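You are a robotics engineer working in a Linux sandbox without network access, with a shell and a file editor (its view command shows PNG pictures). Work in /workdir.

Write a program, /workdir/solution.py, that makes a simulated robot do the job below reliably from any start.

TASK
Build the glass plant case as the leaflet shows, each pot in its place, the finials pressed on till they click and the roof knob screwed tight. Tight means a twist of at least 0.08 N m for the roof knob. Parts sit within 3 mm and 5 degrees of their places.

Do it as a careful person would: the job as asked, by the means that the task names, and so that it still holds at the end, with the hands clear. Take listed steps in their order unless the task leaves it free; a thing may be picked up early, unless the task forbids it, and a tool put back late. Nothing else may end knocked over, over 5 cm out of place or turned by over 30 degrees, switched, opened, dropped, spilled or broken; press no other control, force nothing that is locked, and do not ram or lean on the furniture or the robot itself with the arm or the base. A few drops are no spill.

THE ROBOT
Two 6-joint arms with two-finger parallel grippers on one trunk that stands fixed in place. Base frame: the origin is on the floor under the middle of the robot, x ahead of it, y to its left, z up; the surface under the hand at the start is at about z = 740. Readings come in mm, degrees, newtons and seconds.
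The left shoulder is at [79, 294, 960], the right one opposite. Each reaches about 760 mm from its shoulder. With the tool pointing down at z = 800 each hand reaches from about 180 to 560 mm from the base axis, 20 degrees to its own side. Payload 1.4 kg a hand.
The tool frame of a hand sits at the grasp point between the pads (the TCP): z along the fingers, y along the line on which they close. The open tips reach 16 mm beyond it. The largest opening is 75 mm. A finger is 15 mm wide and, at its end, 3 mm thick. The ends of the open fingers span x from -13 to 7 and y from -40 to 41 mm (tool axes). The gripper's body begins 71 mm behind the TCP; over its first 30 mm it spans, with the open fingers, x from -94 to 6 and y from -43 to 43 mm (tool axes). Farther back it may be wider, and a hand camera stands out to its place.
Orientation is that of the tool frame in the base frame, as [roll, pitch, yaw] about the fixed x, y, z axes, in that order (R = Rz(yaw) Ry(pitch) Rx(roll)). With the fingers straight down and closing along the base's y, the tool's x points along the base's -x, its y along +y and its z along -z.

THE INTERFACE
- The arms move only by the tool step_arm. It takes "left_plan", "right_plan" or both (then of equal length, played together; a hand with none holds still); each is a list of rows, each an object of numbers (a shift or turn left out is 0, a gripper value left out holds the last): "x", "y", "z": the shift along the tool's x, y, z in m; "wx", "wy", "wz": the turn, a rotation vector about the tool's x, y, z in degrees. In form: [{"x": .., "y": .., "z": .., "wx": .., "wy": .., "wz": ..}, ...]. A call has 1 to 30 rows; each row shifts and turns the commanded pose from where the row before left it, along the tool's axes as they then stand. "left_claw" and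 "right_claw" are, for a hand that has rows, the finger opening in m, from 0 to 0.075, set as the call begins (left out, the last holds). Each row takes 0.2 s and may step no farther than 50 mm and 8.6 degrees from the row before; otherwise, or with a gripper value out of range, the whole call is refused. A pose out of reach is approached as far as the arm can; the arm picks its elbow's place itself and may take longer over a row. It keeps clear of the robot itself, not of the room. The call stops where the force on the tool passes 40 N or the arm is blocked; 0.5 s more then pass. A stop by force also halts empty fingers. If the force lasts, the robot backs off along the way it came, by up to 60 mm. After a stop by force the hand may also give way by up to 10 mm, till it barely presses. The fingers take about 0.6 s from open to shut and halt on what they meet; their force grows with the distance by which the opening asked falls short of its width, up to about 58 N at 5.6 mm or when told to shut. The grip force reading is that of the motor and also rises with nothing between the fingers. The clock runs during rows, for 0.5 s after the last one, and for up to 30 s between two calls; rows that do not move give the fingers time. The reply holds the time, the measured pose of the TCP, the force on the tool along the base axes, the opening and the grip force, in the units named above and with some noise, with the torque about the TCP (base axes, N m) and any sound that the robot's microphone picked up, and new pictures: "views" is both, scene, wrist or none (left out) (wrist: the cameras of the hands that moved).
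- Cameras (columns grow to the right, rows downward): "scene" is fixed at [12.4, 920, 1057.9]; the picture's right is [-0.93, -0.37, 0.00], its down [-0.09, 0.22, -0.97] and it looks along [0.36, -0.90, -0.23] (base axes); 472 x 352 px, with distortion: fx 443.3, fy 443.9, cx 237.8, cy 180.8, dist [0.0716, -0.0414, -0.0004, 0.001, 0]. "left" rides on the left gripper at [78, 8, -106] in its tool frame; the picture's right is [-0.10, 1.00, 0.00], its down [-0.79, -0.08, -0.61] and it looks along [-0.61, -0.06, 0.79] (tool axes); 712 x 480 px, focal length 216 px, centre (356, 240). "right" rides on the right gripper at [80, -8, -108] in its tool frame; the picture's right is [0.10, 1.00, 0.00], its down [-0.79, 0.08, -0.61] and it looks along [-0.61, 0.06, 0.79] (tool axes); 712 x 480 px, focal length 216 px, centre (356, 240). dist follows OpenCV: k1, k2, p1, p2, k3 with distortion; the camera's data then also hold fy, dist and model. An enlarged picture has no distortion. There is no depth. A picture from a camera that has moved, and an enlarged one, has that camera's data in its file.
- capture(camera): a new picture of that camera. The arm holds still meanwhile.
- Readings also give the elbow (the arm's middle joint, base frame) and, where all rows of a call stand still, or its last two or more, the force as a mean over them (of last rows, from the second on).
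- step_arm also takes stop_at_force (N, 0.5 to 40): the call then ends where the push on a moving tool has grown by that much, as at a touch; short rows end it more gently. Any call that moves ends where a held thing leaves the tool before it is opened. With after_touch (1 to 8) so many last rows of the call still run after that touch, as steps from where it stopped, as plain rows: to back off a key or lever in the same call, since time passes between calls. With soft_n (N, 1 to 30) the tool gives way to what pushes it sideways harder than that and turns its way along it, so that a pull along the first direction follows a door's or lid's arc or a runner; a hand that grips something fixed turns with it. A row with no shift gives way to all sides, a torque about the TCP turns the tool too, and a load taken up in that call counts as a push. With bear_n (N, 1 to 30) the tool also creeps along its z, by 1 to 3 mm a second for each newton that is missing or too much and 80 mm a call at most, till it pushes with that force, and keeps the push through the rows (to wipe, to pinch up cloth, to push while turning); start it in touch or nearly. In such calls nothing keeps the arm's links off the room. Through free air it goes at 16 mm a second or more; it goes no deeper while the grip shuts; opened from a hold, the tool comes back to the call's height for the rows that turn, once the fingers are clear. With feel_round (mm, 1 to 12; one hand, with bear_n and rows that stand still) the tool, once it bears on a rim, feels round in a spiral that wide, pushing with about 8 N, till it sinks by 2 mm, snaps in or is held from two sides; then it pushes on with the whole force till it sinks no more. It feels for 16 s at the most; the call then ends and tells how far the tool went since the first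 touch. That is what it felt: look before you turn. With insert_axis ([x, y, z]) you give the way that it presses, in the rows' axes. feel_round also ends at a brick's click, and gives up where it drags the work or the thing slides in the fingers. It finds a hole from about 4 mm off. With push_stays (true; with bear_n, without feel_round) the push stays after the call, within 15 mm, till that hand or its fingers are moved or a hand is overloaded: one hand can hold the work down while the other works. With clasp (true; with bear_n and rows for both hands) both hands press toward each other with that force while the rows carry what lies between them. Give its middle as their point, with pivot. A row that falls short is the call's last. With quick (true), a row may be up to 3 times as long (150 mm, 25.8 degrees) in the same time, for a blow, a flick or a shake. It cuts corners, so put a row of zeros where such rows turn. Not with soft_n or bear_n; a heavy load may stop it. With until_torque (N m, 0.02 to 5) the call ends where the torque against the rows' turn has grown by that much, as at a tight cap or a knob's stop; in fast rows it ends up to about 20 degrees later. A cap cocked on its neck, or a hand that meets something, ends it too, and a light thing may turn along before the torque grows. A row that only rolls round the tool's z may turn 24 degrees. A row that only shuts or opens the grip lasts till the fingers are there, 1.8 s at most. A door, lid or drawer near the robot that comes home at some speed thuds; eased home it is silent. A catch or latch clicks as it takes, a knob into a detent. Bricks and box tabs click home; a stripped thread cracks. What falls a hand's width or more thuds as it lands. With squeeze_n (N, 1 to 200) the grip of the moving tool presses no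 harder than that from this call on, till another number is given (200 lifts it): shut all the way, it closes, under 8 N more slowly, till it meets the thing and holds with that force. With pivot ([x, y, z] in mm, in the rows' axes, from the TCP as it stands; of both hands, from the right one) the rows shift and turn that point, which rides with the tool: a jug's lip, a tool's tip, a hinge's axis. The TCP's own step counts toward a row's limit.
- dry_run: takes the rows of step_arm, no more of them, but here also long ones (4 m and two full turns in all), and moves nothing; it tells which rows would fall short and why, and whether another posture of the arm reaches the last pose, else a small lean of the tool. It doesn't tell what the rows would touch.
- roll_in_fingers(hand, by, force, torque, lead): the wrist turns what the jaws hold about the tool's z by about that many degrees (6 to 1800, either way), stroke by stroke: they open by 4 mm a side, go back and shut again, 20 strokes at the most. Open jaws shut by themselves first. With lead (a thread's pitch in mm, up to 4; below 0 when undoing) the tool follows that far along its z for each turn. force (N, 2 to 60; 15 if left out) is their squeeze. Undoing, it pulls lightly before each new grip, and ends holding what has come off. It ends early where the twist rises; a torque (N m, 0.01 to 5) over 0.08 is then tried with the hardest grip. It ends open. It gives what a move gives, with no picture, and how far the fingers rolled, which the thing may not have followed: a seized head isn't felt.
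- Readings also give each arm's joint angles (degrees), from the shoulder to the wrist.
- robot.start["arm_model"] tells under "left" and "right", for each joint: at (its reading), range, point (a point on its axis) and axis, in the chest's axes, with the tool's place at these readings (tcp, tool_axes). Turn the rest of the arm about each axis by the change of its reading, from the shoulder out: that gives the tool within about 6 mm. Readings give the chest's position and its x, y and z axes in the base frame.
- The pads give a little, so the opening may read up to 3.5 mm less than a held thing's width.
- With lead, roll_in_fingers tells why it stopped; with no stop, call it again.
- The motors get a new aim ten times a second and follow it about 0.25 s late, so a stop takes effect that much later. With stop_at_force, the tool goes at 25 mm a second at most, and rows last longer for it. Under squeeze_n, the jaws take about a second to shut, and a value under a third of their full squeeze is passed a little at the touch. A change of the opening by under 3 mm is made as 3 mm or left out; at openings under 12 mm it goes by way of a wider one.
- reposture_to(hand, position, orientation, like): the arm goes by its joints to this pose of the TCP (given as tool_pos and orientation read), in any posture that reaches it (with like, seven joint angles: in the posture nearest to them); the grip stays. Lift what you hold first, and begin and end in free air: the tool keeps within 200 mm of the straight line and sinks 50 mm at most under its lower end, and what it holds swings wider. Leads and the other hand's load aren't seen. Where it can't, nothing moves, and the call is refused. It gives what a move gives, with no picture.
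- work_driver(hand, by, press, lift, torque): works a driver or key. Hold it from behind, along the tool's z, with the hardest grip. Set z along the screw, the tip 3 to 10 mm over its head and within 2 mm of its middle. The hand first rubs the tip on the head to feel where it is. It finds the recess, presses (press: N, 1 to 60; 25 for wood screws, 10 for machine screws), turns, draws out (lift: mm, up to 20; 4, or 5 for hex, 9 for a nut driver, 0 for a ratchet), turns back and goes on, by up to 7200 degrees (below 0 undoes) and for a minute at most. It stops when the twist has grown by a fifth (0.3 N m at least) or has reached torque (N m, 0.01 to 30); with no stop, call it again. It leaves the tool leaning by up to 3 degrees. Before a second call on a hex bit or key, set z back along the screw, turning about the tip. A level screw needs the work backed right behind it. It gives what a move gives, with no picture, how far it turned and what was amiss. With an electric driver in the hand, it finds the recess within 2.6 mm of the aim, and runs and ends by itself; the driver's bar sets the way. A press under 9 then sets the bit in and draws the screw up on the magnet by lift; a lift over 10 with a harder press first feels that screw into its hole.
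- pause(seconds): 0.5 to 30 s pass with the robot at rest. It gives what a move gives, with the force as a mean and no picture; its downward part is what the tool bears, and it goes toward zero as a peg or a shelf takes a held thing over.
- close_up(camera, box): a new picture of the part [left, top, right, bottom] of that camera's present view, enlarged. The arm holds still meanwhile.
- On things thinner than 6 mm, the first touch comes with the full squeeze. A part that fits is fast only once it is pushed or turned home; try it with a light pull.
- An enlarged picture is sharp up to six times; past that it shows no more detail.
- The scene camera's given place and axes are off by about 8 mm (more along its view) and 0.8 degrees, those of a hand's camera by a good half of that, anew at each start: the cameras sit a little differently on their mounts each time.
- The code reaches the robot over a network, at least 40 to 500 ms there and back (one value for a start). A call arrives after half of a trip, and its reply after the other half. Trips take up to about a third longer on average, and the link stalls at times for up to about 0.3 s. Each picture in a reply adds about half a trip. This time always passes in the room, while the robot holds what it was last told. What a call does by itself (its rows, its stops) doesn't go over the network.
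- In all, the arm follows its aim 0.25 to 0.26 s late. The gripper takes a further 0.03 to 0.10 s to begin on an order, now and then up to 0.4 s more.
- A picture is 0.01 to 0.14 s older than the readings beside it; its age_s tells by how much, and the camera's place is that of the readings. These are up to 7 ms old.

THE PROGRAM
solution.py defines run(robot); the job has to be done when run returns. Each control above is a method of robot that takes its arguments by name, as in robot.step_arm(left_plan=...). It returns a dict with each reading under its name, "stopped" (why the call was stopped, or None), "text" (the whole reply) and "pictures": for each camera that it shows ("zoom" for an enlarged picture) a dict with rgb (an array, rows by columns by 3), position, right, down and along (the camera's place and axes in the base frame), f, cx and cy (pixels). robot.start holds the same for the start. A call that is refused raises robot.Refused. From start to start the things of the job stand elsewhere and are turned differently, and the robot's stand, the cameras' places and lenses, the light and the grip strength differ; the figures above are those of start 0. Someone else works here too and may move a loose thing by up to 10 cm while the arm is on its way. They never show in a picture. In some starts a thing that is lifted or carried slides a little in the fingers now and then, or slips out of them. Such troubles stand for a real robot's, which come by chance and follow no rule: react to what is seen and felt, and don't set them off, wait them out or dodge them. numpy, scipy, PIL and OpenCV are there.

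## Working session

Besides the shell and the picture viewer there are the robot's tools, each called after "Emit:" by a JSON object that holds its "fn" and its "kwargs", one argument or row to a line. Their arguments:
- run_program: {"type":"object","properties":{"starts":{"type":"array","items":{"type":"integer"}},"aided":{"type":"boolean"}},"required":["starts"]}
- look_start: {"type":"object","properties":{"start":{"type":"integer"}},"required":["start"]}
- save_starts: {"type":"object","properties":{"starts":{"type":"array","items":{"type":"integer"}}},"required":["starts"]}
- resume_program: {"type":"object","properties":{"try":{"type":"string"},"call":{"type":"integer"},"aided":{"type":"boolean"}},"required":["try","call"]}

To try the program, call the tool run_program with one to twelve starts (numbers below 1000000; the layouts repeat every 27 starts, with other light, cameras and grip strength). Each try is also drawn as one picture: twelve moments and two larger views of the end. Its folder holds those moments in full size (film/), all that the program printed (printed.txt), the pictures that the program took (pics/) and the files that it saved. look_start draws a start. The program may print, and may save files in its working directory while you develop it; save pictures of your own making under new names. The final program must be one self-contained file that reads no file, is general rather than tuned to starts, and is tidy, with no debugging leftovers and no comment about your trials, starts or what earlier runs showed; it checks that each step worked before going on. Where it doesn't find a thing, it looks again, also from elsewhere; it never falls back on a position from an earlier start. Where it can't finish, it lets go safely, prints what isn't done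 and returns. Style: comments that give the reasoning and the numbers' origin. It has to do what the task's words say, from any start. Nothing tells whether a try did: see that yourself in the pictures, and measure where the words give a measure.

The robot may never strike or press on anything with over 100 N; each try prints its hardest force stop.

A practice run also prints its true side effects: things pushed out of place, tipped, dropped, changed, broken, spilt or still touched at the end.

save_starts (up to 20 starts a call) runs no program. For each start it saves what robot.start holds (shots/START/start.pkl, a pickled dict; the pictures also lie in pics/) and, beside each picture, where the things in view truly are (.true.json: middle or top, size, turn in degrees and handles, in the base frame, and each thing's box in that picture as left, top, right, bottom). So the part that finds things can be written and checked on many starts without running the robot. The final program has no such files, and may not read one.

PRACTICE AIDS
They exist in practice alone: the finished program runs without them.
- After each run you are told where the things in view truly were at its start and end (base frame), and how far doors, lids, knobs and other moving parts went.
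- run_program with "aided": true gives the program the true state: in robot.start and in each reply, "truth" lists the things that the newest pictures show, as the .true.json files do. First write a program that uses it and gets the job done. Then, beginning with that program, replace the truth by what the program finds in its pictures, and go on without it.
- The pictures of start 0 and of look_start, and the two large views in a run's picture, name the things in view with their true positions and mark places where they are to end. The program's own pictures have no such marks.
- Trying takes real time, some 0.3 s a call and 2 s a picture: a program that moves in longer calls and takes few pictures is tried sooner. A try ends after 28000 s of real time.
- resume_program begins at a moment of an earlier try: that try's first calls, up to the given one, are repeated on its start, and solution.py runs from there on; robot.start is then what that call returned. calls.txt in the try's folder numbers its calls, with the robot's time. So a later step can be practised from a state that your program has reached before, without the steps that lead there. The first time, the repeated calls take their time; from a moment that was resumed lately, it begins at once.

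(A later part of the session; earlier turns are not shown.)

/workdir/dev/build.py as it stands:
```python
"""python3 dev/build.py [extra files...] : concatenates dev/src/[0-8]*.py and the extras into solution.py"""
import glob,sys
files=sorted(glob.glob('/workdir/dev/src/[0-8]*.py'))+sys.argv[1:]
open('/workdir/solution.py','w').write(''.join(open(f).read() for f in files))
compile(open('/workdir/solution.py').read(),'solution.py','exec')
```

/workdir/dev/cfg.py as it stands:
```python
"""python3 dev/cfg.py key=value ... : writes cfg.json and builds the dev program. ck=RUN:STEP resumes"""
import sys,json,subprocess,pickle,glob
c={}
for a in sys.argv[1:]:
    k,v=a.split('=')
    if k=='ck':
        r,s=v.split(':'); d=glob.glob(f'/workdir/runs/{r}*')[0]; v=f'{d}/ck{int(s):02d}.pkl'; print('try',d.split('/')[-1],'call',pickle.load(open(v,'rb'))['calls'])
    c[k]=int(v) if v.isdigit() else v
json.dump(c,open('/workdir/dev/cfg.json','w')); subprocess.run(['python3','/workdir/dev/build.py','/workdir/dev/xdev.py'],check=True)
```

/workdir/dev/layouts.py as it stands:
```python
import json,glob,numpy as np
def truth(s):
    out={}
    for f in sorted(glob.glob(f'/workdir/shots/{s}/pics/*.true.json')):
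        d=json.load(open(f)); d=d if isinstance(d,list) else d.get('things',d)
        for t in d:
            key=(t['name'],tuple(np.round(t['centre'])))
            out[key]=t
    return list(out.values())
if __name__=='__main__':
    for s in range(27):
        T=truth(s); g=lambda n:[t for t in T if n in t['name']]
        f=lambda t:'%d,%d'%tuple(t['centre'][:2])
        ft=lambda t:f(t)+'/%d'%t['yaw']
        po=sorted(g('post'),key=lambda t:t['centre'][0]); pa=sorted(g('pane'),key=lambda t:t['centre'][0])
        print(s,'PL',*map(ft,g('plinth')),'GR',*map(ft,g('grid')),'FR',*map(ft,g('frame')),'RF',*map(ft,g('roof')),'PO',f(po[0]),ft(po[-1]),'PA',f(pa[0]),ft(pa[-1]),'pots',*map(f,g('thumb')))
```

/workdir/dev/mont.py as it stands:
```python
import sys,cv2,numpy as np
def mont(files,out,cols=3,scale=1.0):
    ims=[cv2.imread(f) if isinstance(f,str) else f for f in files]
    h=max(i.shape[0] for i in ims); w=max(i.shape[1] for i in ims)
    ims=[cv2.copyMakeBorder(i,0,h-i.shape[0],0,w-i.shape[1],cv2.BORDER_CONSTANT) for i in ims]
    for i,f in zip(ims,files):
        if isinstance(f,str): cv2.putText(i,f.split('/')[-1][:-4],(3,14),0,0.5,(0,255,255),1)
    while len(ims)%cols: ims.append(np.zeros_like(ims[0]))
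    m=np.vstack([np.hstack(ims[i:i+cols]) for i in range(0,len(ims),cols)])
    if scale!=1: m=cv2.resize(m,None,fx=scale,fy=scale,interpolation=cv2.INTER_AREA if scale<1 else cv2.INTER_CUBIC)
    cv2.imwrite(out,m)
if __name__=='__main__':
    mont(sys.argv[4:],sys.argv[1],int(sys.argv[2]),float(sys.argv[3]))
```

View /tmp/m.png

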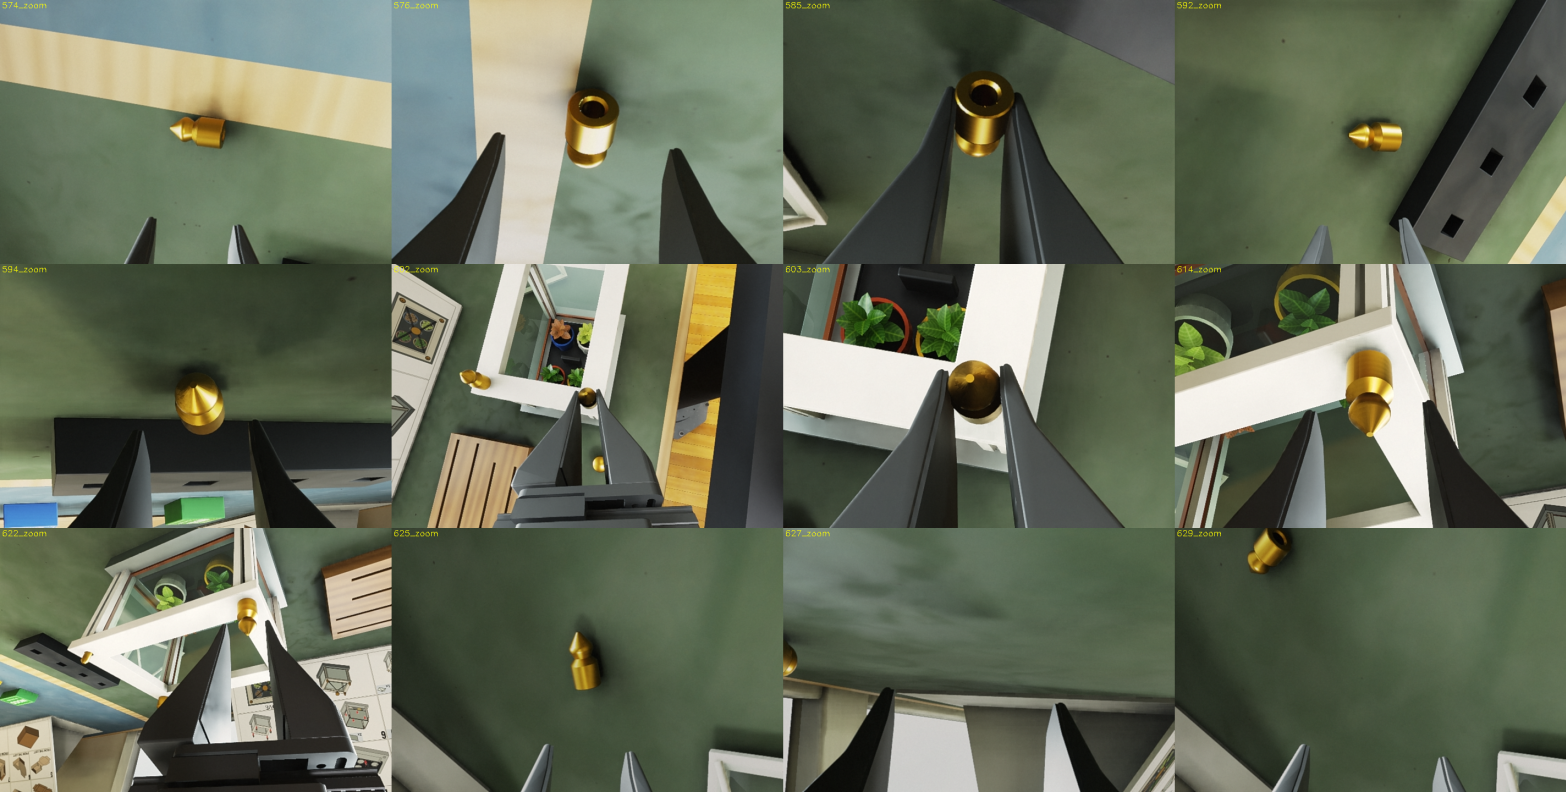

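View /tmp/m2.png

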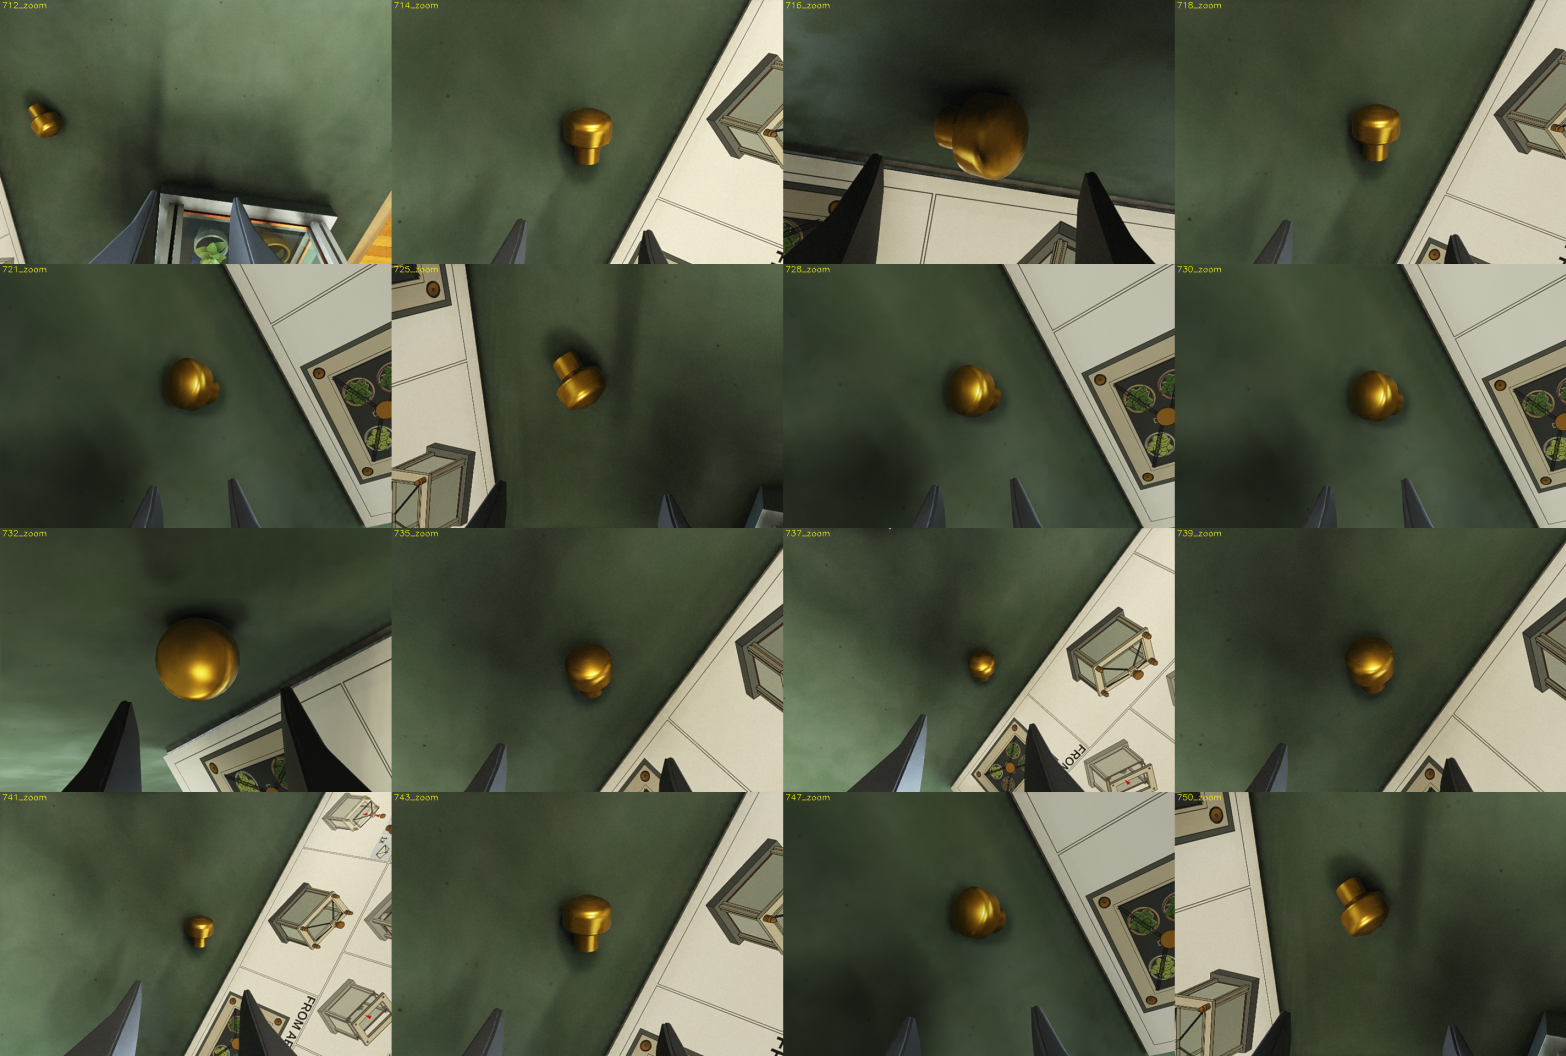

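```bash
cd /workdir/dev && cat mock.py xdev.py; cat ../runs/073_start187/pics/629_zoom.json; ls worlds | head -3; cat lib.py | head -60
```

```text
"""planner dry run: ideal robot, perfect sight.  python3 mock.py [v] [bad=0.05] starts..."""
from lib import *
import lib,traceback; lib.print=lambda *a:None
from layouts import truth
V='v' in sys.argv; OPT=dict(a.split('=') for a in sys.argv[1:] if '=' in a); BAD=float(OPT.get('bad',0)); SEED=int(OPT.get('seed',0))
rng=np.random.default_rng(SEED); NOTES=[]; JOB=[None]; STEP=['']
def note(*a):
    s=' '.join(map(str,a))
    if 'no hand can' not in s and 'made up' not in s and 'lost its' not in s and 'look_for' not in s: NOTES.append(STEP[0]+':'+s)
    if V: print('   ##',s,flush=True)
def log(*a):
    if V: print(*a,flush=True)
class Robot:
    class Refused(Exception): pass
    def __init__(s,start):
        s.start=start; s.r={k:v for k,v in start.items() if k!='pictures'}; s.cmd={}; s.clock=0; s.pics=0; s.calls=0; s.rolled=0
        for h in('left','right'):
            T=shift(*start[h+'_tool_pos']); T[:3,:3]=Rotation.from_euler('xyz',start[h+'_orientation'],degrees=True).as_matrix(); s.cmd[h]=T
    def step_arm(s,**k):
        job=JOB[0]; h='left' if 'left_plan' in k else 'right'; arm=job.arms[h=='right']; rows=k[h+'_plan']; assert 1<=len(rows)<=30
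        poses=[s.cmd[h]]; s.r['text']=''; s.r['stopped']=None
        for r in rows:
            v=np.array([r[x] for x in('x','y','z','wx','wy','wz')])*([1e3]*3+[1]*3)
            if norm(v[:3])>50 or norm(v[3:])>8.6: raise s.Refused('row %s'%v)
            poses.append(poses[-1]@from_vector(v))
        s.cmd[h]=poses[-1]; s.clock+=.2*len(rows)+.8; s.calls+=1
        q=arm.kin.joints_for(np.array(poses)); T=arm.model.true_pose(q[-1]); tcp=T[:3,3]
        near=min((t for t in job.things if not t.lost and len(t.kind.grips)),key=lambda t:depth_outside(t.shape.solids@inverse(t.pose),apply(T,[(0,0,8),(0,0,12)])).min())
        if h+'_claw' in k:
            w=1000*k[h+'_claw']; s.clock+=.4
            if w<1 and depth_outside(near.shape.solids@inverse(near.pose),apply(T,[(0,0,8),(0,0,12)])).min()<3: w=near.kind.width-.5
            s.r[h+'_width']=w
        held=job.carried(arm)
        if held and held.name.split()[-1] in OPT.get('drop','') and held not in job.dropped and rng.random()<.3: job.dropped.append(held); job.fell.append(held); s.r[h+'_width']=0.; log('  SLIP')
        if held and BAD and rng.random()<BAD/4: s.r[h+'_width']=0.; log('  SLIP')
        if 'until_torque' in k: s.rolled+=gap(poses[0],poses[-1])[1]
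        s.r[h+'_ft_torque']=[0,0,.5*(s.rolled>2100)]
        if arm.kin.slack(q).min()<-9: note('joint limit',h,round(arm.kin.slack(q).min()))
        fam=job.family(job.dragged)+[near] if job.dragging else []
        room=job.clearance(arm,q,s.r[h+'_width'],job.solids([held]+(fam if job.dragging else [near]))).min()
        if room<-4: note('room',h,round(room),culprit(job,arm,q,s.r[h+'_width'],[held]+(fam if job.dragging else [near]))[1],tcp.round())
        s.r[h+'_tool_pos']=list(s.cmd[h][:3,3]); s.r[h+'_orientation']=list(Rotation.from_matrix(s.cmd[h][:3,:3]).as_euler('xyz',degrees=True))
        return dict(s.r)
    def close_up(s,camera,box):
        s.pics+=1; l,t,r,b=box; z=712/(r-l); assert 0<=l+1e-6 and r<=712.001 and 0<=t+1e-6 and b<=480.001,box
        return dict(pictures=dict(zoom=dict(f=216*z,cx=(356-l)*z,cy=(240-t)*z,size=(712,round((b-t)*z)))))
class GeoView(View):
    def __init__(s,p,pose,blockers=()):
        s.f=p['f']; s.centre=np.array([p['cx'],p['cy']])-.5; s.size=np.array(p['size']); s.pose,s.eye=pose,pose[:3,3]; s.blockers=np.reshape(blockers,(-1,PLANES,4))
lib.View=GeoView
def fit(shape,guess,doubt,views,rough=True):
    n=sum(len(visible_edges(shape,guess,v)) for v in views)
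    return Fit(guess,.9,int(.8*n))
lib.fit_pose=fit; lib.outline_colours=lambda *a:np.array([BRASS]); lib.brassiness=lambda *a:1.
class NoSearch:
    def __init__(s,*a): pass
lib.Search=NoSearch
_tr=Trouble.__init__
def _t(s,*a): note('TROUBLE',*a); _tr(s,*a)
Trouble.__init__=_t
class Mock(Job):
    dragging=False; legs=0
    def survey(s): pass
    def route(s,*a): s.lastgo=a; return super().route(*a)
    def judge(s,t,guess,views,spun):
        if s.moved.get(t) is not None: guess=s.moved[t]; s.moved[t]=None; return .9,guess,None
        m,T,c=super().judge(t,guess,views,spun)
        return m,(T if not BAD or t.base else shift(*rng.normal(0,1.2,2))@T),c
    def guesses(s,*a): return [(0.,NOWHERE,None)]
    def level_frame(s,arm,pin):
        s.tilt=pin if OPT.get('tilt') else None; super().level_frame(arm,pin)
    def see(s,things,*a,**k):
        if getattr(s,'tilt',None) and things==[s.frame]:
            p=s.tilt; s.tilt=None; x,y=np.sign(p.local[:2,3]); log('  TILT')
            return p.pose@turn(Y_AXIS,5.5*x)@turn(X_AXIS,-5*y)@inverse(p.pose)@s.frame.pose
        if rng.random()<BAD: raise Trouble('(made up) not seen')
        t=things[0].base if things[0].base in(s.stand,s.rack) else things[0]
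        if not t.base and t is not s.plinth and rng.random()<BAD and t not in s.moved:
            for _ in range(30):
                a=rng.uniform(0,6.3); d=rng.uniform(30,100); c=shift(*t.middle); T=shift(d*np.cos(a),d*np.sin(a))@c@turn(Z_AXIS,rng.uniform(-15,15))@inverse(c)@t.pose
                m=place_of(T,t.shape.middle); far=lambda m:min(norm(m[:2]-a.kin.base) for a in s.arms)
                if set(s.in_the_way(Thing('',t.kind,T),T,8))<={t} and apply(T,t.shape.filling)[:,0].min()>s.mat[:,0].min()-15 and far(m)<max(far(t.middle),600) and s.clearance(s.leg.arm if s.leg else s.arms[0],(s.leg.arm if s.leg else s.arms[0]).q,50,np.concatenate([o.shape.solids@inverse(T@inverse(t.pose)@o.pose) for o in s.family(t)])).min()>10:
                    s.moved[t]=T; log('  MOVED',t.name,t.middle.round(),m.round()); raise Trouble('(made up) moved')
        return super().see(things,*a,**k)
    def look_for(s,things,near,*a,**k):
        t=things[0]; s.look_at(np.array([*near[:2],750]),130); note('look_for',t.name)
        if t.kind in (LONG_PANE,SHORT_PANE) or not len(t.kind.grips) or t is s.plinth: return False
        for i in range(999):
            t.put(flat_pose(*(near[:2]+rng.normal(0,20+i,2)),740,rng.uniform(0,360))@t.kind.stances[-1 if t.kind is not FINIAL else 0])
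            if not s.in_the_way(t,t.pose,3) and s.on_mat(t.middle)>0: break
        log('  FOUND',t.name,t.middle.round(),round(float(bearing(t.pose[:,2])))); return True
    def locate(s,t,seats=()):
        if t in s.fell: s.fell.remove(t); near=t.middle; t.put(NOWHERE); return s.look_for([t],near)
        return super().locate(t,seats)
    def lower(s,arm,thing,goal,seat):
        arm.slide(raised(goal,seat.entry+4)@inverse(thing.local)); arm.slide(goal@inverse(thing.local)); arm.robot.clock+=4+seat.entry/7; return 0.
    def plan(s,thing,seat,*a,**k):
        s.last=(thing,seat); return super().plan(thing,seat,*a,**k)
    def press_on(s,thing,leg):
        s.grasp(thing,leg); leg.arm.held_width=0; leg.arm.robot.clock+=8; leg.arm.clicked=True; s.let_go(leg.arm,thing)
    def drag(s,thing,handle,leg):
        log(' drag',thing.name,thing.pose[:2,3].round(),'->',leg.seat.pose[:2,3].round(),round(float(yaw_of(leg.seat.pose)))); s.dragging=True; s.drags.append(thing.name[:4])
        s.dragged=thing
        for o in s.in_the_way(thing,leg.seat.pose,2):
            if not(thing is s.frame and o.kind.shape.radius<45): note('drag hits',o.name)
        if BAD: d=gap(thing.pose,leg.seat.pose)[0]; leg.seat=Seat(between(thing.pose,leg.seat.pose,max(1-rng.uniform(0,20 if thing is s.plinth else 13)/d,0))@turn(Z_AXIS,rng.normal(0,2)))
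        try: super().drag(thing,handle,leg)
        finally: s.dragging=False
    def tight(s,t,l,T,what):
        sp=hand_spheres(round(l.opening),tuple(l.arm.model.given_mount[:3,3])); sp=sp[norm(sp[:,:3],axis=1)>58]
        r=depth_outside(s.solids([t])[1:],apply(T,sp[:,:3]))-sp[:,3]; i=r.argmin()
        if OPT.get('tight') and r[i]<7: note('%s%s%s l%.0f %.0f'%(what,t.name.split()[-1][:3],'C' if sp[i,0]>70 else 'b' if sp[i,0]>-5 else 'B',180-lean_of(T),r[i]))
    def take(s,t,l):
        s.tight(t,l,t.pose@l.grip,'<'); s.tight(t,l,l.seat.pose@l.spin@l.grip,'>')
        A=t.pose@l.grip; B=l.seat.pose@l.spin@l.grip; s.taken.append(t.name.split()[-1][:3]+'~'*int(t.kind.askew[l.choice[2]]))
        log(' leg',t.name,l.arm.hand,'from',A[:3,3].round(),'lean %.0f'%(180-lean_of(A)),'to',B[:3,3].round(),'lean %.0f'%(180-lean_of(B)),l.seat.base.name if l.seat.base else 'table')
        super().take(t,l)
    def let_go(s,arm,thing):
        if thing.kind in (FINIAL,POST) and not thing.base and s.leg and thing.kind.askew[s.leg.choice[2]]:
            y=arm.pose[:3,1]; d=unit(np.array([-y[1],y[0],0])); a=thing.pose[:3,2]; d=d*np.sign(d@a); m=thing.middle
            T=flat_pose(0,0,0,bearing(d))@thing.kind.stances[0]; g=s.leg.grip[2,3]*(thing.kind is POST) or 14; thing.lay(shift(*(place_of(thing.pose,(0,0,g))-place_of(T,(0,0,g))))@T)
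        super().let_go(arm,thing)
def world(n):
    start=pickle.load(open(f'/workdir/shots/{n}/start.pkl','rb')); job=JOB[0]=Mock(Robot(start)); job.taken=[]; job.drags=[]; job.moved={}; job.fell=[]; job.dropped=[]
    if n==15:
        j=load_ck('018',1); w=dict(mat=j.mat,things=[(t.name,t.local) for t in j.things],errors=[a.model.errors for a in j.arms])
    elif os.path.exists(f'worlds/{n}.pkl'): w=pickle.load(open(f'worlds/{n}.pkl','rb'))
    else: w=None
    r=np.random.default_rng(n+100*SEED)
    if w:
        job.mat=w['mat']
        for t,(name,l) in zip(job.things,w['things']): t.name,t.local=name,l
        for a,e in zip(job.arms,w['errors']): a.model.errors=e; a.resync()
    else:
        T=truth(n); g=lambda n:sorted([t for t in T if n in t['name']],key=lambda t:t['centre'][0]); P=lambda t,d=0:flat_pose(*t['centre'][:2],740,t['yaw']+d)
        job.plinth.put(P(g('plinth')[0])); job.grid.put(P(g('grid')[0])); job.frame.put(P(g('frame')[0])); job.roof.put(P(g('roof')[0]))
        for p,t in zip(job.pots,g('thumb')): p.put(P(t)); p.name=t['name'].split()[0]+' pot'
        for h,k in((job.rack,'pane'),(job.stand,'post')):
            c=np.array([t['centre'][:2] for t in g(k)]); h.put(flat_pose(*c.mean(0),740,bearing(c[-1]-c[0])-90*(k=='pane')))
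        c=np.array([t['centre'][:2] for t in T]); x0=c[:,0].min()-25; ym=(c[:,1].min()+c[:,1].max())/2
        job.mat=np.array([(x0,ym-470),(836,ym-470),(836,ym+470),(x0,ym+470)])
        for _ in range(200):
            job.easel.put(flat_pose(x0+r.uniform(410,480),ym+r.uniform(-70,70),740,0))
            if not job.in_the_way(job.easel,job.easel.pose,3): break
    for t in [job.knob]+job.finials:
        if not w or SEED or (n,t) in((13,job.finials[3]),(14,job.finials[3])):
            t.put(NOWHERE); lo,hi=job.mat.min(0),job.mat.max(0); ym=(lo[1]+hi[1])/2
            for _ in range(999):
                t.put(flat_pose(lo[0]+r.uniform(5,480),ym+(r.uniform(-200,200) if t is job.knob else r.uniform(-510,-130)),740,r.uniform(0,360))@t.kind.stances[0])
                if not job.in_the_way(t,t.pose,15): break
    job.span=job.mat[:,1].min()-25,job.mat[:,1].max()+25; job.bar_sides()
    return job
def culprit(job,arm,q,w,without):
    named=[('fix%d'%i,[b]) for i,b in enumerate(job.FIXED+job.barred)]+[(t.name,t.shape.solids@inverse(t.pose)) for t in job.things if t not in without and not t.lost]
    return min((job.clearance(arm,q,w,np.array(b)).min(),n) for n,b in named)
def why(job,thing,pose,rise):
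    k=thing.kind; spins=k.spins if lean_of(pose)<45 else k.spins[:1]; out=[]
    for arm in job.arms:
        for g,grip in enumerate(k.grips):
            for sp in spins:
                T=pose@sp@grip; q=arm.joints_for(np.array([T,T@shift(z=-k.back),raised(T,rise)])); sl=arm.kin.slack(q).min()
                out.append((sl,arm,g,q,T))
    ok=[o for o in out if o[0]>1.5]
    if not ok: return 'no reach (best slack %.0f)'%max(o[0] for o in out)
    rooms=[job.clearance(a,q,k.openings[g],job.solids([thing])).min() for _,a,g,q,_ in ok]
    return '%d in reach, %d free; '%(len(ok),sum(r>-1 for r in rooms))+' '.join('%s g%d sl%.0f:%.0f %s'%(ok[i][1].hand[0],ok[i][2],ok[i][0],*culprit(job,ok[i][1],ok[i][3],k.openings[ok[i][2]],[thing])) for i in np.argsort(rooms)[::-1][:3])
def state(job):
    ref=lambda b:None if b is None else ('arm',job.arms.index(b)) if b in job.arms else ('thing',job.things.index(b))
    return dict(things=[(t.name,t.local,ref(t.base)) for t in job.things],arms=[(a.model.errors,a.aim,a.q,a.width,a.parked) for a in job.arms],
        attrs={k:v for k,v in vars(job).items() if k in('mat','span','barred','kept_clear','coming','front','rack_home')},start=job.arms[0].robot.start,go=(job.arms.index(job.lastgo[0]),*job.lastgo[1:]))
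def play(n):
    global rng; rng=np.random.default_rng(n+100*SEED)
    NOTES.clear(); job=world(n); rack=job.rack.pose; t0=time.process_time(); res='OK'
    plan_picture(job,f'/tmp/plan{n}.png')
    try:
        for i,(name,step) in enumerate(job.steps()):
            if i>=int(OPT.get('until',99)): break
            STEP[0]=str(i); log('STEP',i,name,'%.0f'%job.arms[0].robot.clock); step()
        else: job.stand_down()
    except Trouble as e:
        res='FAIL %d %s'%(i,e)
        if 'no free way' in res:
            arm,goal,w=job.lastgo; held=job.carried(arm); load=apply(held.local,held.shape.hull) if held else None
            res+=' | holds %s at %s -> %s slack %.0f rooms %s %s %s'%(held and held.name,arm.pose[:3,3].round(),arm.model.true_pose(goal)[:3,3].round(),arm.kin.slack(goal),job.clearance(arm,[arm.q,goal],w,job.solids([held]),load).round(),culprit(job,arm,arm.q,w,[held]),culprit(job,arm,goal,w,[held]))
        if 'no hand can carry' in res:
            t,seat=job.last; res+=' @%s HERE %s'%(t.middle[:2].round(),why(job,t,t.pose,LIFT))+(' THERE '+why(job,t,seat.pose,seat.entry+12) if seat else '')
    except Exception: res='CRASH %d '%i+traceback.format_exc()[-900:]
    if res!='OK': pickle.dump(state(job),open(f'/tmp/fail{n}.pkl','wb'))
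    plan_picture(job,f'/tmp/end{n}.png'); R=job.arms[0].robot; import collections
    print(n,res,'| sim %.0f pics %d cpu %.0f'%(R.clock,R.pics,time.process_time()-t0),'site',job.plinth.pose[:2,3].round(),round(float(yaw_of(job.plinth.pose))),'rack %.0f'%gap(rack,job.rack.pose)[0],'drags',*job.drags,'|',*['%s%d'%kv for kv in collections.Counter(job.taken).items()],flush=True)
    if NOTES and not V: print('     ',' ; '.join(NOTES)[:int(OPT.get('cut',420))],flush=True)
    return job
if __name__=='__main__':
    for n in [int(a) for a in sys.argv[1:] if a.isdigit()]: play(n)


# ======================= development harness (never in the final file) =======================
import pickle,time,os,traceback,json
np.set_printoptions(precision=2,suppress=True,linewidth=200)
CFG=json.load(open('/workdir/dev/cfg.json'))
T0=time.time(); LOGF=open('trace.txt','w'); PICS=[0]
def log(*a): print('[%d %.0fs]'%(Proxy.calls,time.time()-T0),*a,file=LOGF,flush=True)
class Proxy:
    calls=0
    def __init__(s,robot,start): s.robot,s.start,s.Refused=robot,start,robot.Refused
    def __getattr__(s,name):
        f=getattr(s.robot,name)
        def call(**k):
            r=f(**k); Proxy.calls+=1; Proxy.last=r
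            extra=[l for l in r['text'].split('\n') if not l.startswith(('left_','right_','clock','chest','left joints','right joints','stops so far'))] if name!='close_up' else []
            if r.get('stopped') or extra: log('  !',name,r.get('stopped'),extra)
            return r
        return call
def state(job):
    ref=lambda b:None if b is None else ('arm',job.arms.index(b)) if b in job.arms else ('thing',job.things.index(b))
    return dict(things=[(t.name,t.local,ref(t.base)) for t in job.things],arms=[(a.model.errors,a.aim,a.q,a.width,a.parked) for a in job.arms],
        attrs={k:v for k,v in vars(job).items() if k in('mat','span','barred','kept_clear','coming','front','rack_home')},start=job.arms[0].robot.start,calls=Proxy.calls)
def restore(job,st):
    for t,(n,l,b) in zip(job.things,st['things']): t.name,t.local,t.base=n,l,(None if b is None else (job.arms if b[0]=='arm' else job.things)[b[1]])
    for a,v in zip(job.arms,st['arms']): a.model.errors,a.aim,a.q,a.width,a.parked=v
    if job.roof.base: job.roof.local[2,3]=137
    vars(job).update(st['attrs'])
    if job.span is None and job.mat is not None: job.span=job.mat[:,1].min()-25,job.mat[:,1].max()+25
def drawn(view,shape,T):
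    img=np.ascontiguousarray(view.rgb[:,:,::-1]); E=visible_edges(shape,T,view)
    if len(E):
        px,n,_=edge_slopes(view,T,E); o,f=view.edge_offsets(px,n,2)
        for (u,v),ok in zip(px,f&(abs(o)<1.1)): cv2.circle(img,(int(round(u*8)),int(round(v*8))),7,(255,0,255) if ok else (255,255,0),-1,cv2.LINE_AA,3)
    return img
_fit=fit_pose; WHO=['']
def fit_pose(shape,guess,doubt,views,rough=True):
    f=_fit(shape,guess,doubt,views,rough)
    if WHO[0]:
        PICS[0]+=1; d=shift(*guess[:3,3]); d=to_vector(inverse(d)@f.pose@inverse(guess)@d)
        log('   fit#%d'%PICS[0],WHO[0],'sh %.2f n %d su %.1f'%(f.share,f.count,f.surprise),'d',d,'sd',f.spread)
        cv2.imwrite('f%03d.jpg'%PICS[0],np.hstack([drawn(v,shape,f.pose) for v in views]))
        if CFG.get('keep'): pickle.dump((guess,doubt,[(v.rgb,v.f,v.centre,v.pose,v.blockers) for v in views],WHO[0],f.pose),open('f%03d.pkl'%PICS[0],'wb'))
    return f
def wrap(cls,name,before=None,after=None):
    f=getattr(cls,name)
    def g(self,*a,**k):
        if before: before(self,*a,**k)
        try: r=f(self,*a,**k)
        finally:
            if name in('see','lift_clear','check_seated'): WHO[0]=''
        if after: after(self,r,*a,**k)
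        return r
    setattr(cls,name,g)
def _leg(s,l,t=None,*a,**k):
    if l is None: return log(' no leg')
    t=t if isinstance(t,Thing) else s.plinth; A=t.pose@l.grip; B=l.seat.pose@l.spin@l.grip
    log(' leg',t.name,l.arm.hand,'from',A[:3,3].round(),'lean %.0f'%(180-lean_of(A)),'to',B[:3,3].round(),'lean %.0f'%(180-lean_of(B)),l.seat.base.name if l.seat.base else 'table')
wrap(Job,'plan',after=_leg); wrap(Job,'best_site',after=_leg)
wrap(Job,'see',before=lambda s,things,*a,**k:WHO.__setitem__(0,things[0].name+('(held)' if things[0].base in s.arms else '')))
wrap(Job,'lift_clear',before=lambda s,arm,t,*a:WHO.__setitem__(0,t.name+'(lifted)'))
wrap(Job,'check_seated',before=lambda s,arm,t,*a:WHO.__setitem__(0,t.name+'(seated)'))
wrap(Job,'came_along',after=lambda s,r,*a:r and log('  CAME ALONG'))
wrap(Job,'lower',after=lambda s,h,arm,*a:log('  lowered h %.1f lag %.1f'%(h,arm.lag),'F',arm.force))
wrap(Job,'look_at',after=lambda s,v,p,*a,**k:log('  look',np.round(p)))
wrap(Job,'find',after=lambda s,r,things,*a:log(' find',things[0].name,r,*[np.round(t.middle[:2]) for t in things]))
wrap(Job,'judge',after=lambda s,r,t,g,views,*a:len(views)==1 and r[0]>.3 and log('    judge',t.name,'%.2f'%r[0],r[1][:3,3],r[2]))
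def _knob(s,r,arm,knob):
    log('  first turn done, joints',arm.q,'F',arm.force,'Tz',arm.twist)
    if CFG.get('moves'):
        try: g=s.see_both(arm,knob,s.seats[KNOB]); log('  knob rel seat',to_vector(inverse(g)@knob.pose))
        except Trouble: pass
wrap(Job,'start_thread',before=lambda s,arm,knob:log('  first turn from',arm.q),after=_knob)
wrap(Job,'see_both',after=lambda s,g,arm,t,seat:CFG.get('moves') and log('   rel seat',place_of(inverse(g)@t.pose,(0,0,0))))
_tr=Trouble.__init__
class Halt(Exception): pass
NTR=[0]; JOB=[None]
def _trouble(s,*a):
    log('  TROUBLE',*a); _tr(s,*a); NTR[0]+='no hand can' not in a[0]
    pickle.dump(state(JOB[0]),open('tr%04d.pkl'%Proxy.calls,'wb'))
    if NTR[0]>=CFG.get('halt',999): raise Halt(*a)
Trouble.__init__=_trouble
def _play(a,r,rows,opening=None,**k):
    if CFG.get('moves'): log('      mv',len(rows),'at',a.pose[:3,3],'lag',a.pose[:3,3]-a.aimed[:3,3],'rot %.1f'%gap(a.pose,a.aimed)[1],'F',a.force,'w',a.width,'Tz',a.twist)
wrap(Arm,'play',after=_play)
DROP=str(CFG.get('drop','')).split(',')
def _drop(s,r,t,leg):
    n=t.name.split()[-1]
    if n in DROP and t.base is leg.arm:
        DROP.remove(n); log('  DROP',t.name); leg.arm.held_width=200; leg.arm.play([np.zeros(6)]*2,leg.arm.width+9)
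wrap(Job,'take',after=_drop)
def _lever(s,things,seats):
    """induce a jammed frame before the first finial"""
    if not CFG.get('lever') or things is not s.finials or any(f.base is s.plinth for f in things): return
    if norm(s.plinth.pose[:2,3]-(427,55))<22 and abs((yaw_of(s.plinth.pose)+90)%180-90-18)<8: return log('  no lever: like 156')
    pin=s.hardest(FINIAL,s.pins); out=np.sign(pin.local[:2,3]); p=place_of(pin.pose,(*(10.3*out),0))
    d=bearing(p[:2]-pin.pose[:2,3])
    best=None
    for arm in s.arms:
        for tilt in (0,15,30):
            for hd in (d+90,d-90):
                t=pointing(p,bearing(p[:2]-arm.kin.base),tilt,0); 
                for roll in range(-90,91,15):
                    T=t@turn(Z_AXIS,roll)@shift(z=-15.5)
                    c=abs(T[:2,0]@unit(p[:2]-pin.pose[:2,3]))+tilt/100
                    if arm.kin.slack(arm.joints_for(np.array([T,raised(T,25)]))).min()>4 and (best is None or c<best[0]): best=(c,arm,T)
    if best is None: return log('  no lever pose')
    _,arm,T=best; s.travel(arm,raised(T,25),opening=0); arm.settle(raised(T,25))
    v=arm.view(p,60); g=s.see([s.frame],[v],table_doubt(s.frame.pose,v,1.0))@inverse(s.frame.pose); T=g@T
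    arm.slide(raised(T,4)); arm.settle(raised(T,4)); arm.slide(raised(arm.aimed,-14),stride=6); log('  LEVER F',arm.force,'lag',arm.lag)
    arm.slide(raised(T,25)); s.robot_zoom()
def _zoom(s): s.arms[0].robot.close_up(camera='scene',box=[130.,80.,380.,260.])
Job.robot_zoom=_zoom
wrap(Job,'fit_next',before=_lever)
wrap(Job,'level_frame',before=lambda s,*a:log('  level frame'),after=lambda s,r,*a:log('  level done'))
wrap(Job,'see',after=lambda s,r,things,*a,**k:things[0] is s.frame and len(things)==1 and s.frame.base is s.plinth and log('  FRAME LEAN %.1f'%lean_of(r)))
def run(robot):
    st=pickle.load(open(CFG['ck'],'rb')) if CFG.get('ck') and robot.start['clock']>0 else None

    log('begin',time.strftime('%H:%M:%S'))
    job=JOB[0]=Job(Proxy(robot,st['start'] if st else robot.start)); first=0
    if st: restore(job,st); Proxy.calls=st['calls']; first=st['step']
    try:
        for i,(name,step) in enumerate(list(job.steps())+[('end',lambda:None)]):
            if i<first: continue
            pickle.dump(dict(state(job),step=i),open('ck%02d.pkl'%i,'wb')); log('STEP',i,name)
            if i>=CFG.get('until',99): break
            if CFG.get('extra') and i==CFG.get('extra_at',first): exec(open(CFG['extra']).read(),dict(globals(),job=job)); break
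            step()
        print('reached step',i,'calls',Proxy.calls,'real %.0f'%(time.time()-T0),'cpu %.0f'%time.process_time())
    except Exception: print('step',i,name,'call',Proxy.calls,traceback.format_exc()[-700:])
{"position": [598.0, -210.8, 942.9], "right": [-0.8262, -0.3067, -0.4726], "down": [-0.5424, 0.6595, 0.5204], "along": [0.1521, 0.6864, -0.7112], "f": 755.7, "cx": 365.8, "cy": 470.8, "age_s": 0.028}0.pkl
1.pkl
10.pkl
import os,glob
os.environ.setdefault('OMP_NUM_THREADS','1'); os.environ.setdefault('OPENBLAS_NUM_THREADS','1')
import pickle,sys,time
sys.path.insert(0,'/workdir/dev')
for f in sorted(glob.glob('/workdir/dev/src/[0-8]*.py')): exec(compile(open(f).read(),f,'exec'))
from mont import mont
np.set_printoptions(precision=2,suppress=True,linewidth=200)
def load_ck(run,step,cls=None,robot=None):
    st=pickle.load(open(f'/tmp/fail{step}.pkl' if run=='mock' else glob.glob(f'/workdir/runs/{run}*')[0]+(f'/ck{step:02d}.pkl' if step<40 else f'/tr{step:04d}.pkl'),'rb'))
    class R: start=st['start']
    job=(cls or Job)(robot(st['start']) if robot else R)
    for t,(n,l,b) in zip(job.things,st['things']): t.name,t.local,t.base=n,l,(None if b is None else (job.arms if b[0]=='arm' else job.things)[b[1]])
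    for a,v in zip(job.arms,st['arms']): a.model.errors,a.aim,a.q,a.width,a.parked=v
    vars(job).update(st['attrs']); job.st=st; return job
def plan_picture(job,name='/tmp/plan.png',extra=()):
    img=np.full((700,1300,3),255,np.uint8); px=lambda p:np.int32(np.c_[650-p[:,1],830-p[:,0]])
    cv2.polylines(img,[px(job.mat)],True,(0,160,0))
    for t,T,c in [(t,t.pose,(0,0,0)) for t in job.things if not t.lost]+list(extra):
        p=px(apply(T,t.shape.hull)); cv2.polylines(img,[cv2.convexHull(p)],True,c); cv2.putText(img,t.name[:6],tuple(p.mean(0).astype(int)-(20,0)),0,.4,(200,0,0))
    cv2.imwrite(name,img)
import json
def view_of(run,call,job,hand,width=50):
    d=glob.glob(f'/workdir/runs/{run}*')[0]; calls=[int(l.split()[0]) for l in open(d+'/calls.txt') if 'close_up' in l]
    files=sorted(glob.glob(d+'/pics/*_zoom.png'),key=lambda f:int(os.path.basename(f).split('_')[0])); d=files[calls.index(call)-len(calls)][:-4]
    p=json.load(open(d+'.json')); p['rgb']=np.ascontiguousarray(cv2.imread(d+'.png')[:,:,::-1])
    arm=job.arms[hand=='right']; arm.q=arm.kin.joints_for(camera_pose(p)@inverse(arm.model.given_mount))
    return View(p,arm.pose@arm.model.mount(),hand_solids(width)@inverse(arm.pose))
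def drawn(view,shape,T,reach=2):
    img=np.ascontiguousarray(view.rgb[:,:,::-1]); E=visible_edges(shape,T,view)
    if len(E):
        px,n,_=edge_slopes(view,T,E); o,f=view.edge_offsets(px,n,reach)
        for (u,v),ok in zip(px,f&(abs(o)<1.1)): cv2.circle(img,(int(round(u*8)),int(round(v*8))),7,(255,0,255) if ok else (255,255,0),-1,cv2.LINE_AA,3)
    return img
```

```bash
cd /workdir && python3 dev/cfg.py until=1
```

```text
(no output)
```

Emit:
{"fn": "run_program", "kwargs": {
  "starts": [171,180,187]
}}

```text
start 171: the program ran to its end; ended at 120 s after 61 calls; force stops 0; side effects: none; picture: runs/074_start171/film.png
truly, at the start (base frame, mm): case plinth middle [511.0, 55.0, 752.0], turned 102.0 degrees; pot grid middle [400.0, 341.0, 758.0], turned 89.0 degrees; orange thumb pot middle [340.0, 114.0, 773.0], turned -12.0 degrees; blue thumb pot middle [559.0, 530.0, 773.0], turned -114.0 degrees; yellow thumb pot middle [374.0, 491.0, 773.0], turned 93.0 degrees; white thumb pot middle [695.0, 307.0, 773.0], turned 9.0 degrees; corner post middle [505.0, -331.0, 819.0], turned -86.0 degrees; corner post middle [551.0, -328.0, 819.0], turned -86.0 degrees; corner post middle [597.0, -324.0, 819.0], turned -86.0 degrees; corner post middle [642.0, -320.0, 819.0], turned -86.0 degrees; short pane middle [505.0, 274.0, 799.0], turned -77.0 degrees; short pane middle [540.0, 282.0, 799.0], turned -77.0 degrees; long pane middle [575.0, 290.0, 799.0], turned -77.0 degrees; long pane middle [610.0, 299.0, 799.0], turned -77.0 degrees; top frame middle [495.0, -184.0, 745.0], turned -9.0 degrees; glazed roof middle [680.0, -30.0, 775.0], turned 101.0 degrees
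truly, at the end (base frame, mm): case plinth middle [511.0, 55.0, 752.0], turned 102.0 degrees; pot grid middle [400.0, 341.0, 758.0], turned 89.0 degrees; orange thumb pot middle [340.0, 114.0, 773.0], turned -12.0 degrees; blue thumb pot middle [559.0, 530.0, 773.0], turned -114.0 degrees; yellow thumb pot middle [374.0, 491.0, 773.0], turned 93.0 degrees; white thumb pot middle [695.0, 307.0, 773.0], turned 9.0 degrees; corner post middle [505.0, -331.0, 819.0], turned -86.0 degrees; corner post middle [551.0, -328.0, 819.0], turned -86.0 degrees; corner post middle [597.0, -324.0, 819.0], turned -86.0 degrees; corner post middle [642.0, -320.0, 819.0], turned -86.0 degrees; short pane middle [505.0, 274.0, 799.0], turned -77.0 degrees; short pane middle [540.0, 282.0, 799.0], turned -77.0 degrees; long pane middle [575.0, 290.0, 799.0], turned -77.0 degrees; long pane middle [610.0, 299.0, 799.0], turned -77.0 degrees; top frame middle [495.0, -184.0, 745.0], turned -9.0 degrees; glazed roof middle [680.0, -30.0, 775.0], turned 101.0 degrees
reached step 1 calls 61 real 104 cpu 27

start 180: the program ran to its end; ended at 120 s after 61 calls; force stops 0; side effects: none; picture: runs/074_start180/film.png
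truly, at the start (base frame, mm): case plinth middle [450.0, 93.0, 752.0], turned -1.0 degrees; pot grid middle [309.0, 262.0, 758.0], turned -172.0 degrees; orange thumb pot middle [295.0, 124.0, 773.0], turned 101.0 degrees; blue thumb pot middle [292.0, 365.0, 773.0], turned -22.0 degrees; yellow thumb pot middle [355.0, 475.0, 773.0], turned 75.0 degrees; white thumb pot middle [527.0, 491.0, 773.0], turned -156.0 degrees; corner post middle [322.0, -319.0, 819.0], turned -97.0 degrees; corner post middle [368.0, -325.0, 819.0], turned -97.0 degrees; corner post middle [414.0, -330.0, 819.0], turned -97.0 degrees; corner post middle [459.0, -336.0, 819.0], turned -97.0 degrees; short pane middle [433.0, 301.0, 799.0], turned -95.0 degrees; short pane middle [469.0, 298.0, 799.0], turned -95.0 degrees; long pane middle [505.0, 294.0, 799.0], turned -95.0 degrees; long pane middle [541.0, 291.0, 799.0], turned -95.0 degrees; top frame middle [324.0, -104.0, 745.0], turned -98.0 degrees; glazed roof middle [485.0, -154.0, 775.0], turned -79.0 degrees
truly, at the end (base frame, mm): case plinth middle [450.0, 93.0, 752.0], turned -1.0 degrees; pot grid middle [309.0, 262.0, 758.0], turned -172.0 degrees; orange thumb pot middle [295.0, 124.0, 773.0], turned 101.0 degrees; blue thumb pot middle [292.0, 365.0, 773.0], turned -22.0 degrees; yellow thumb pot middle [355.0, 475.0, 773.0], turned 75.0 degrees; white thumb pot middle [527.0, 491.0, 773.0], turned -156.0 degrees; corner post middle [322.0, -319.0, 819.0], turned -97.0 degrees; corner post middle [368.0, -325.0, 819.0], turned -97.0 degrees; corner post middle [414.0, -330.0, 819.0], turned -97.0 degrees; corner post middle [459.0, -336.0, 819.0], turned -97.0 degrees; short pane middle [433.0, 301.0, 799.0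], turned -95.0 degrees; short pane middle [469.0, 298.0, 799.0], turned -95.0 degrees; long pane middle [505.0, 294.0, 799.0], turned -95.0 degrees; long pane middle [541.0, 291.0, 799.0], turned -95.0 degrees; top frame middle [324.0, -104.0, 745.0], turned -98.0 degrees; glazed roof middle [485.0, -154.0, 775.0], turned -79.0 degrees
reached step 1 calls 61 real 103 cpu 26

start 187: the program ran to its end; ended at 139 s after 66 calls; force stops 0; side effects: none; picture: runs/074_start187/film.png
truly, at the start (base frame, mm): case plinth middle [387.0, 150.0, 752.0], turned -90.0 degrees; pot grid middle [300.0, 430.0, 758.0], turned -115.0 degrees; orange thumb pot middle [267.0, 109.0, 773.0], turned -118.0 degrees; blue thumb pot middle [349.0, 574.0, 773.0], turned -23.0 degrees; yellow thumb pot middle [465.0, 584.0, 773.0], turned -79.0 degrees; white thumb pot middle [553.0, 163.0, 773.0], turned -126.0 degrees; corner post middle [396.0, -203.0, 819.0], turned -91.0 degrees; corner post middle [442.0, -204.0, 819.0], turned -91.0 degrees; corner post middle [488.0, -204.0, 819.0], turned -91.0 degrees; corner post middle [534.0, -204.0, 819.0], turned -91.0 degrees; short pane middle [443.0, 391.0, 799.0], turned -89.0 degrees; short pane middle [479.0, 392.0, 799.0], turned -89.0 degrees; long pane middle [515.0, 392.0, 799.0], turned -89.0 degrees; long pane middle [551.0, 393.0, 799.0], turned -89.0 degrees; top frame middle [314.0, -75.0, 745.0], turned -1.0 degrees; glazed roof middle [514.0, -57.0, 775.0], turned 122.0 degrees
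truly, at the end (base frame, mm): case plinth middle [387.0, 150.0, 752.0], turned -90.0 degrees; pot grid middle [300.0, 430.0, 758.0], turned -115.0 degrees; orange thumb pot middle [267.0, 109.0, 773.0], turned -118.0 degrees; blue thumb pot middle [349.0, 574.0, 773.0], turned -23.0 degrees; yellow thumb pot middle [465.0, 584.0, 773.0], turned -79.0 degrees; white thumb pot middle [553.0, 163.0, 773.0], turned -126.0 degrees; corner post middle [396.0, -203.0, 819.0], turned -91.0 degrees; corner post middle [442.0, -204.0, 819.0], turned -91.0 degrees; corner post middle [488.0, -204.0, 819.0], turned -91.0 degrees; corner post middle [534.0, -204.0, 819.0], turned -91.0 degrees; short pane middle [443.0, 391.0, 799.0], turned -89.0 degrees; short pane middle [479.0, 392.0, 799.0], turned -89.0 degrees; long pane middle [515.0, 392.0, 799.0], turned -89.0 degrees; long pane middle [551.0, 393.0, 799.0], turned -89.0 degrees; top frame middle [314.0, -75.0, 745.0], turned -1.0 degrees; glazed roof middle [514.0, -57.0, 775.0], turned 122.0 degrees
reached step 1 calls 66 real 112 cpu 25
```

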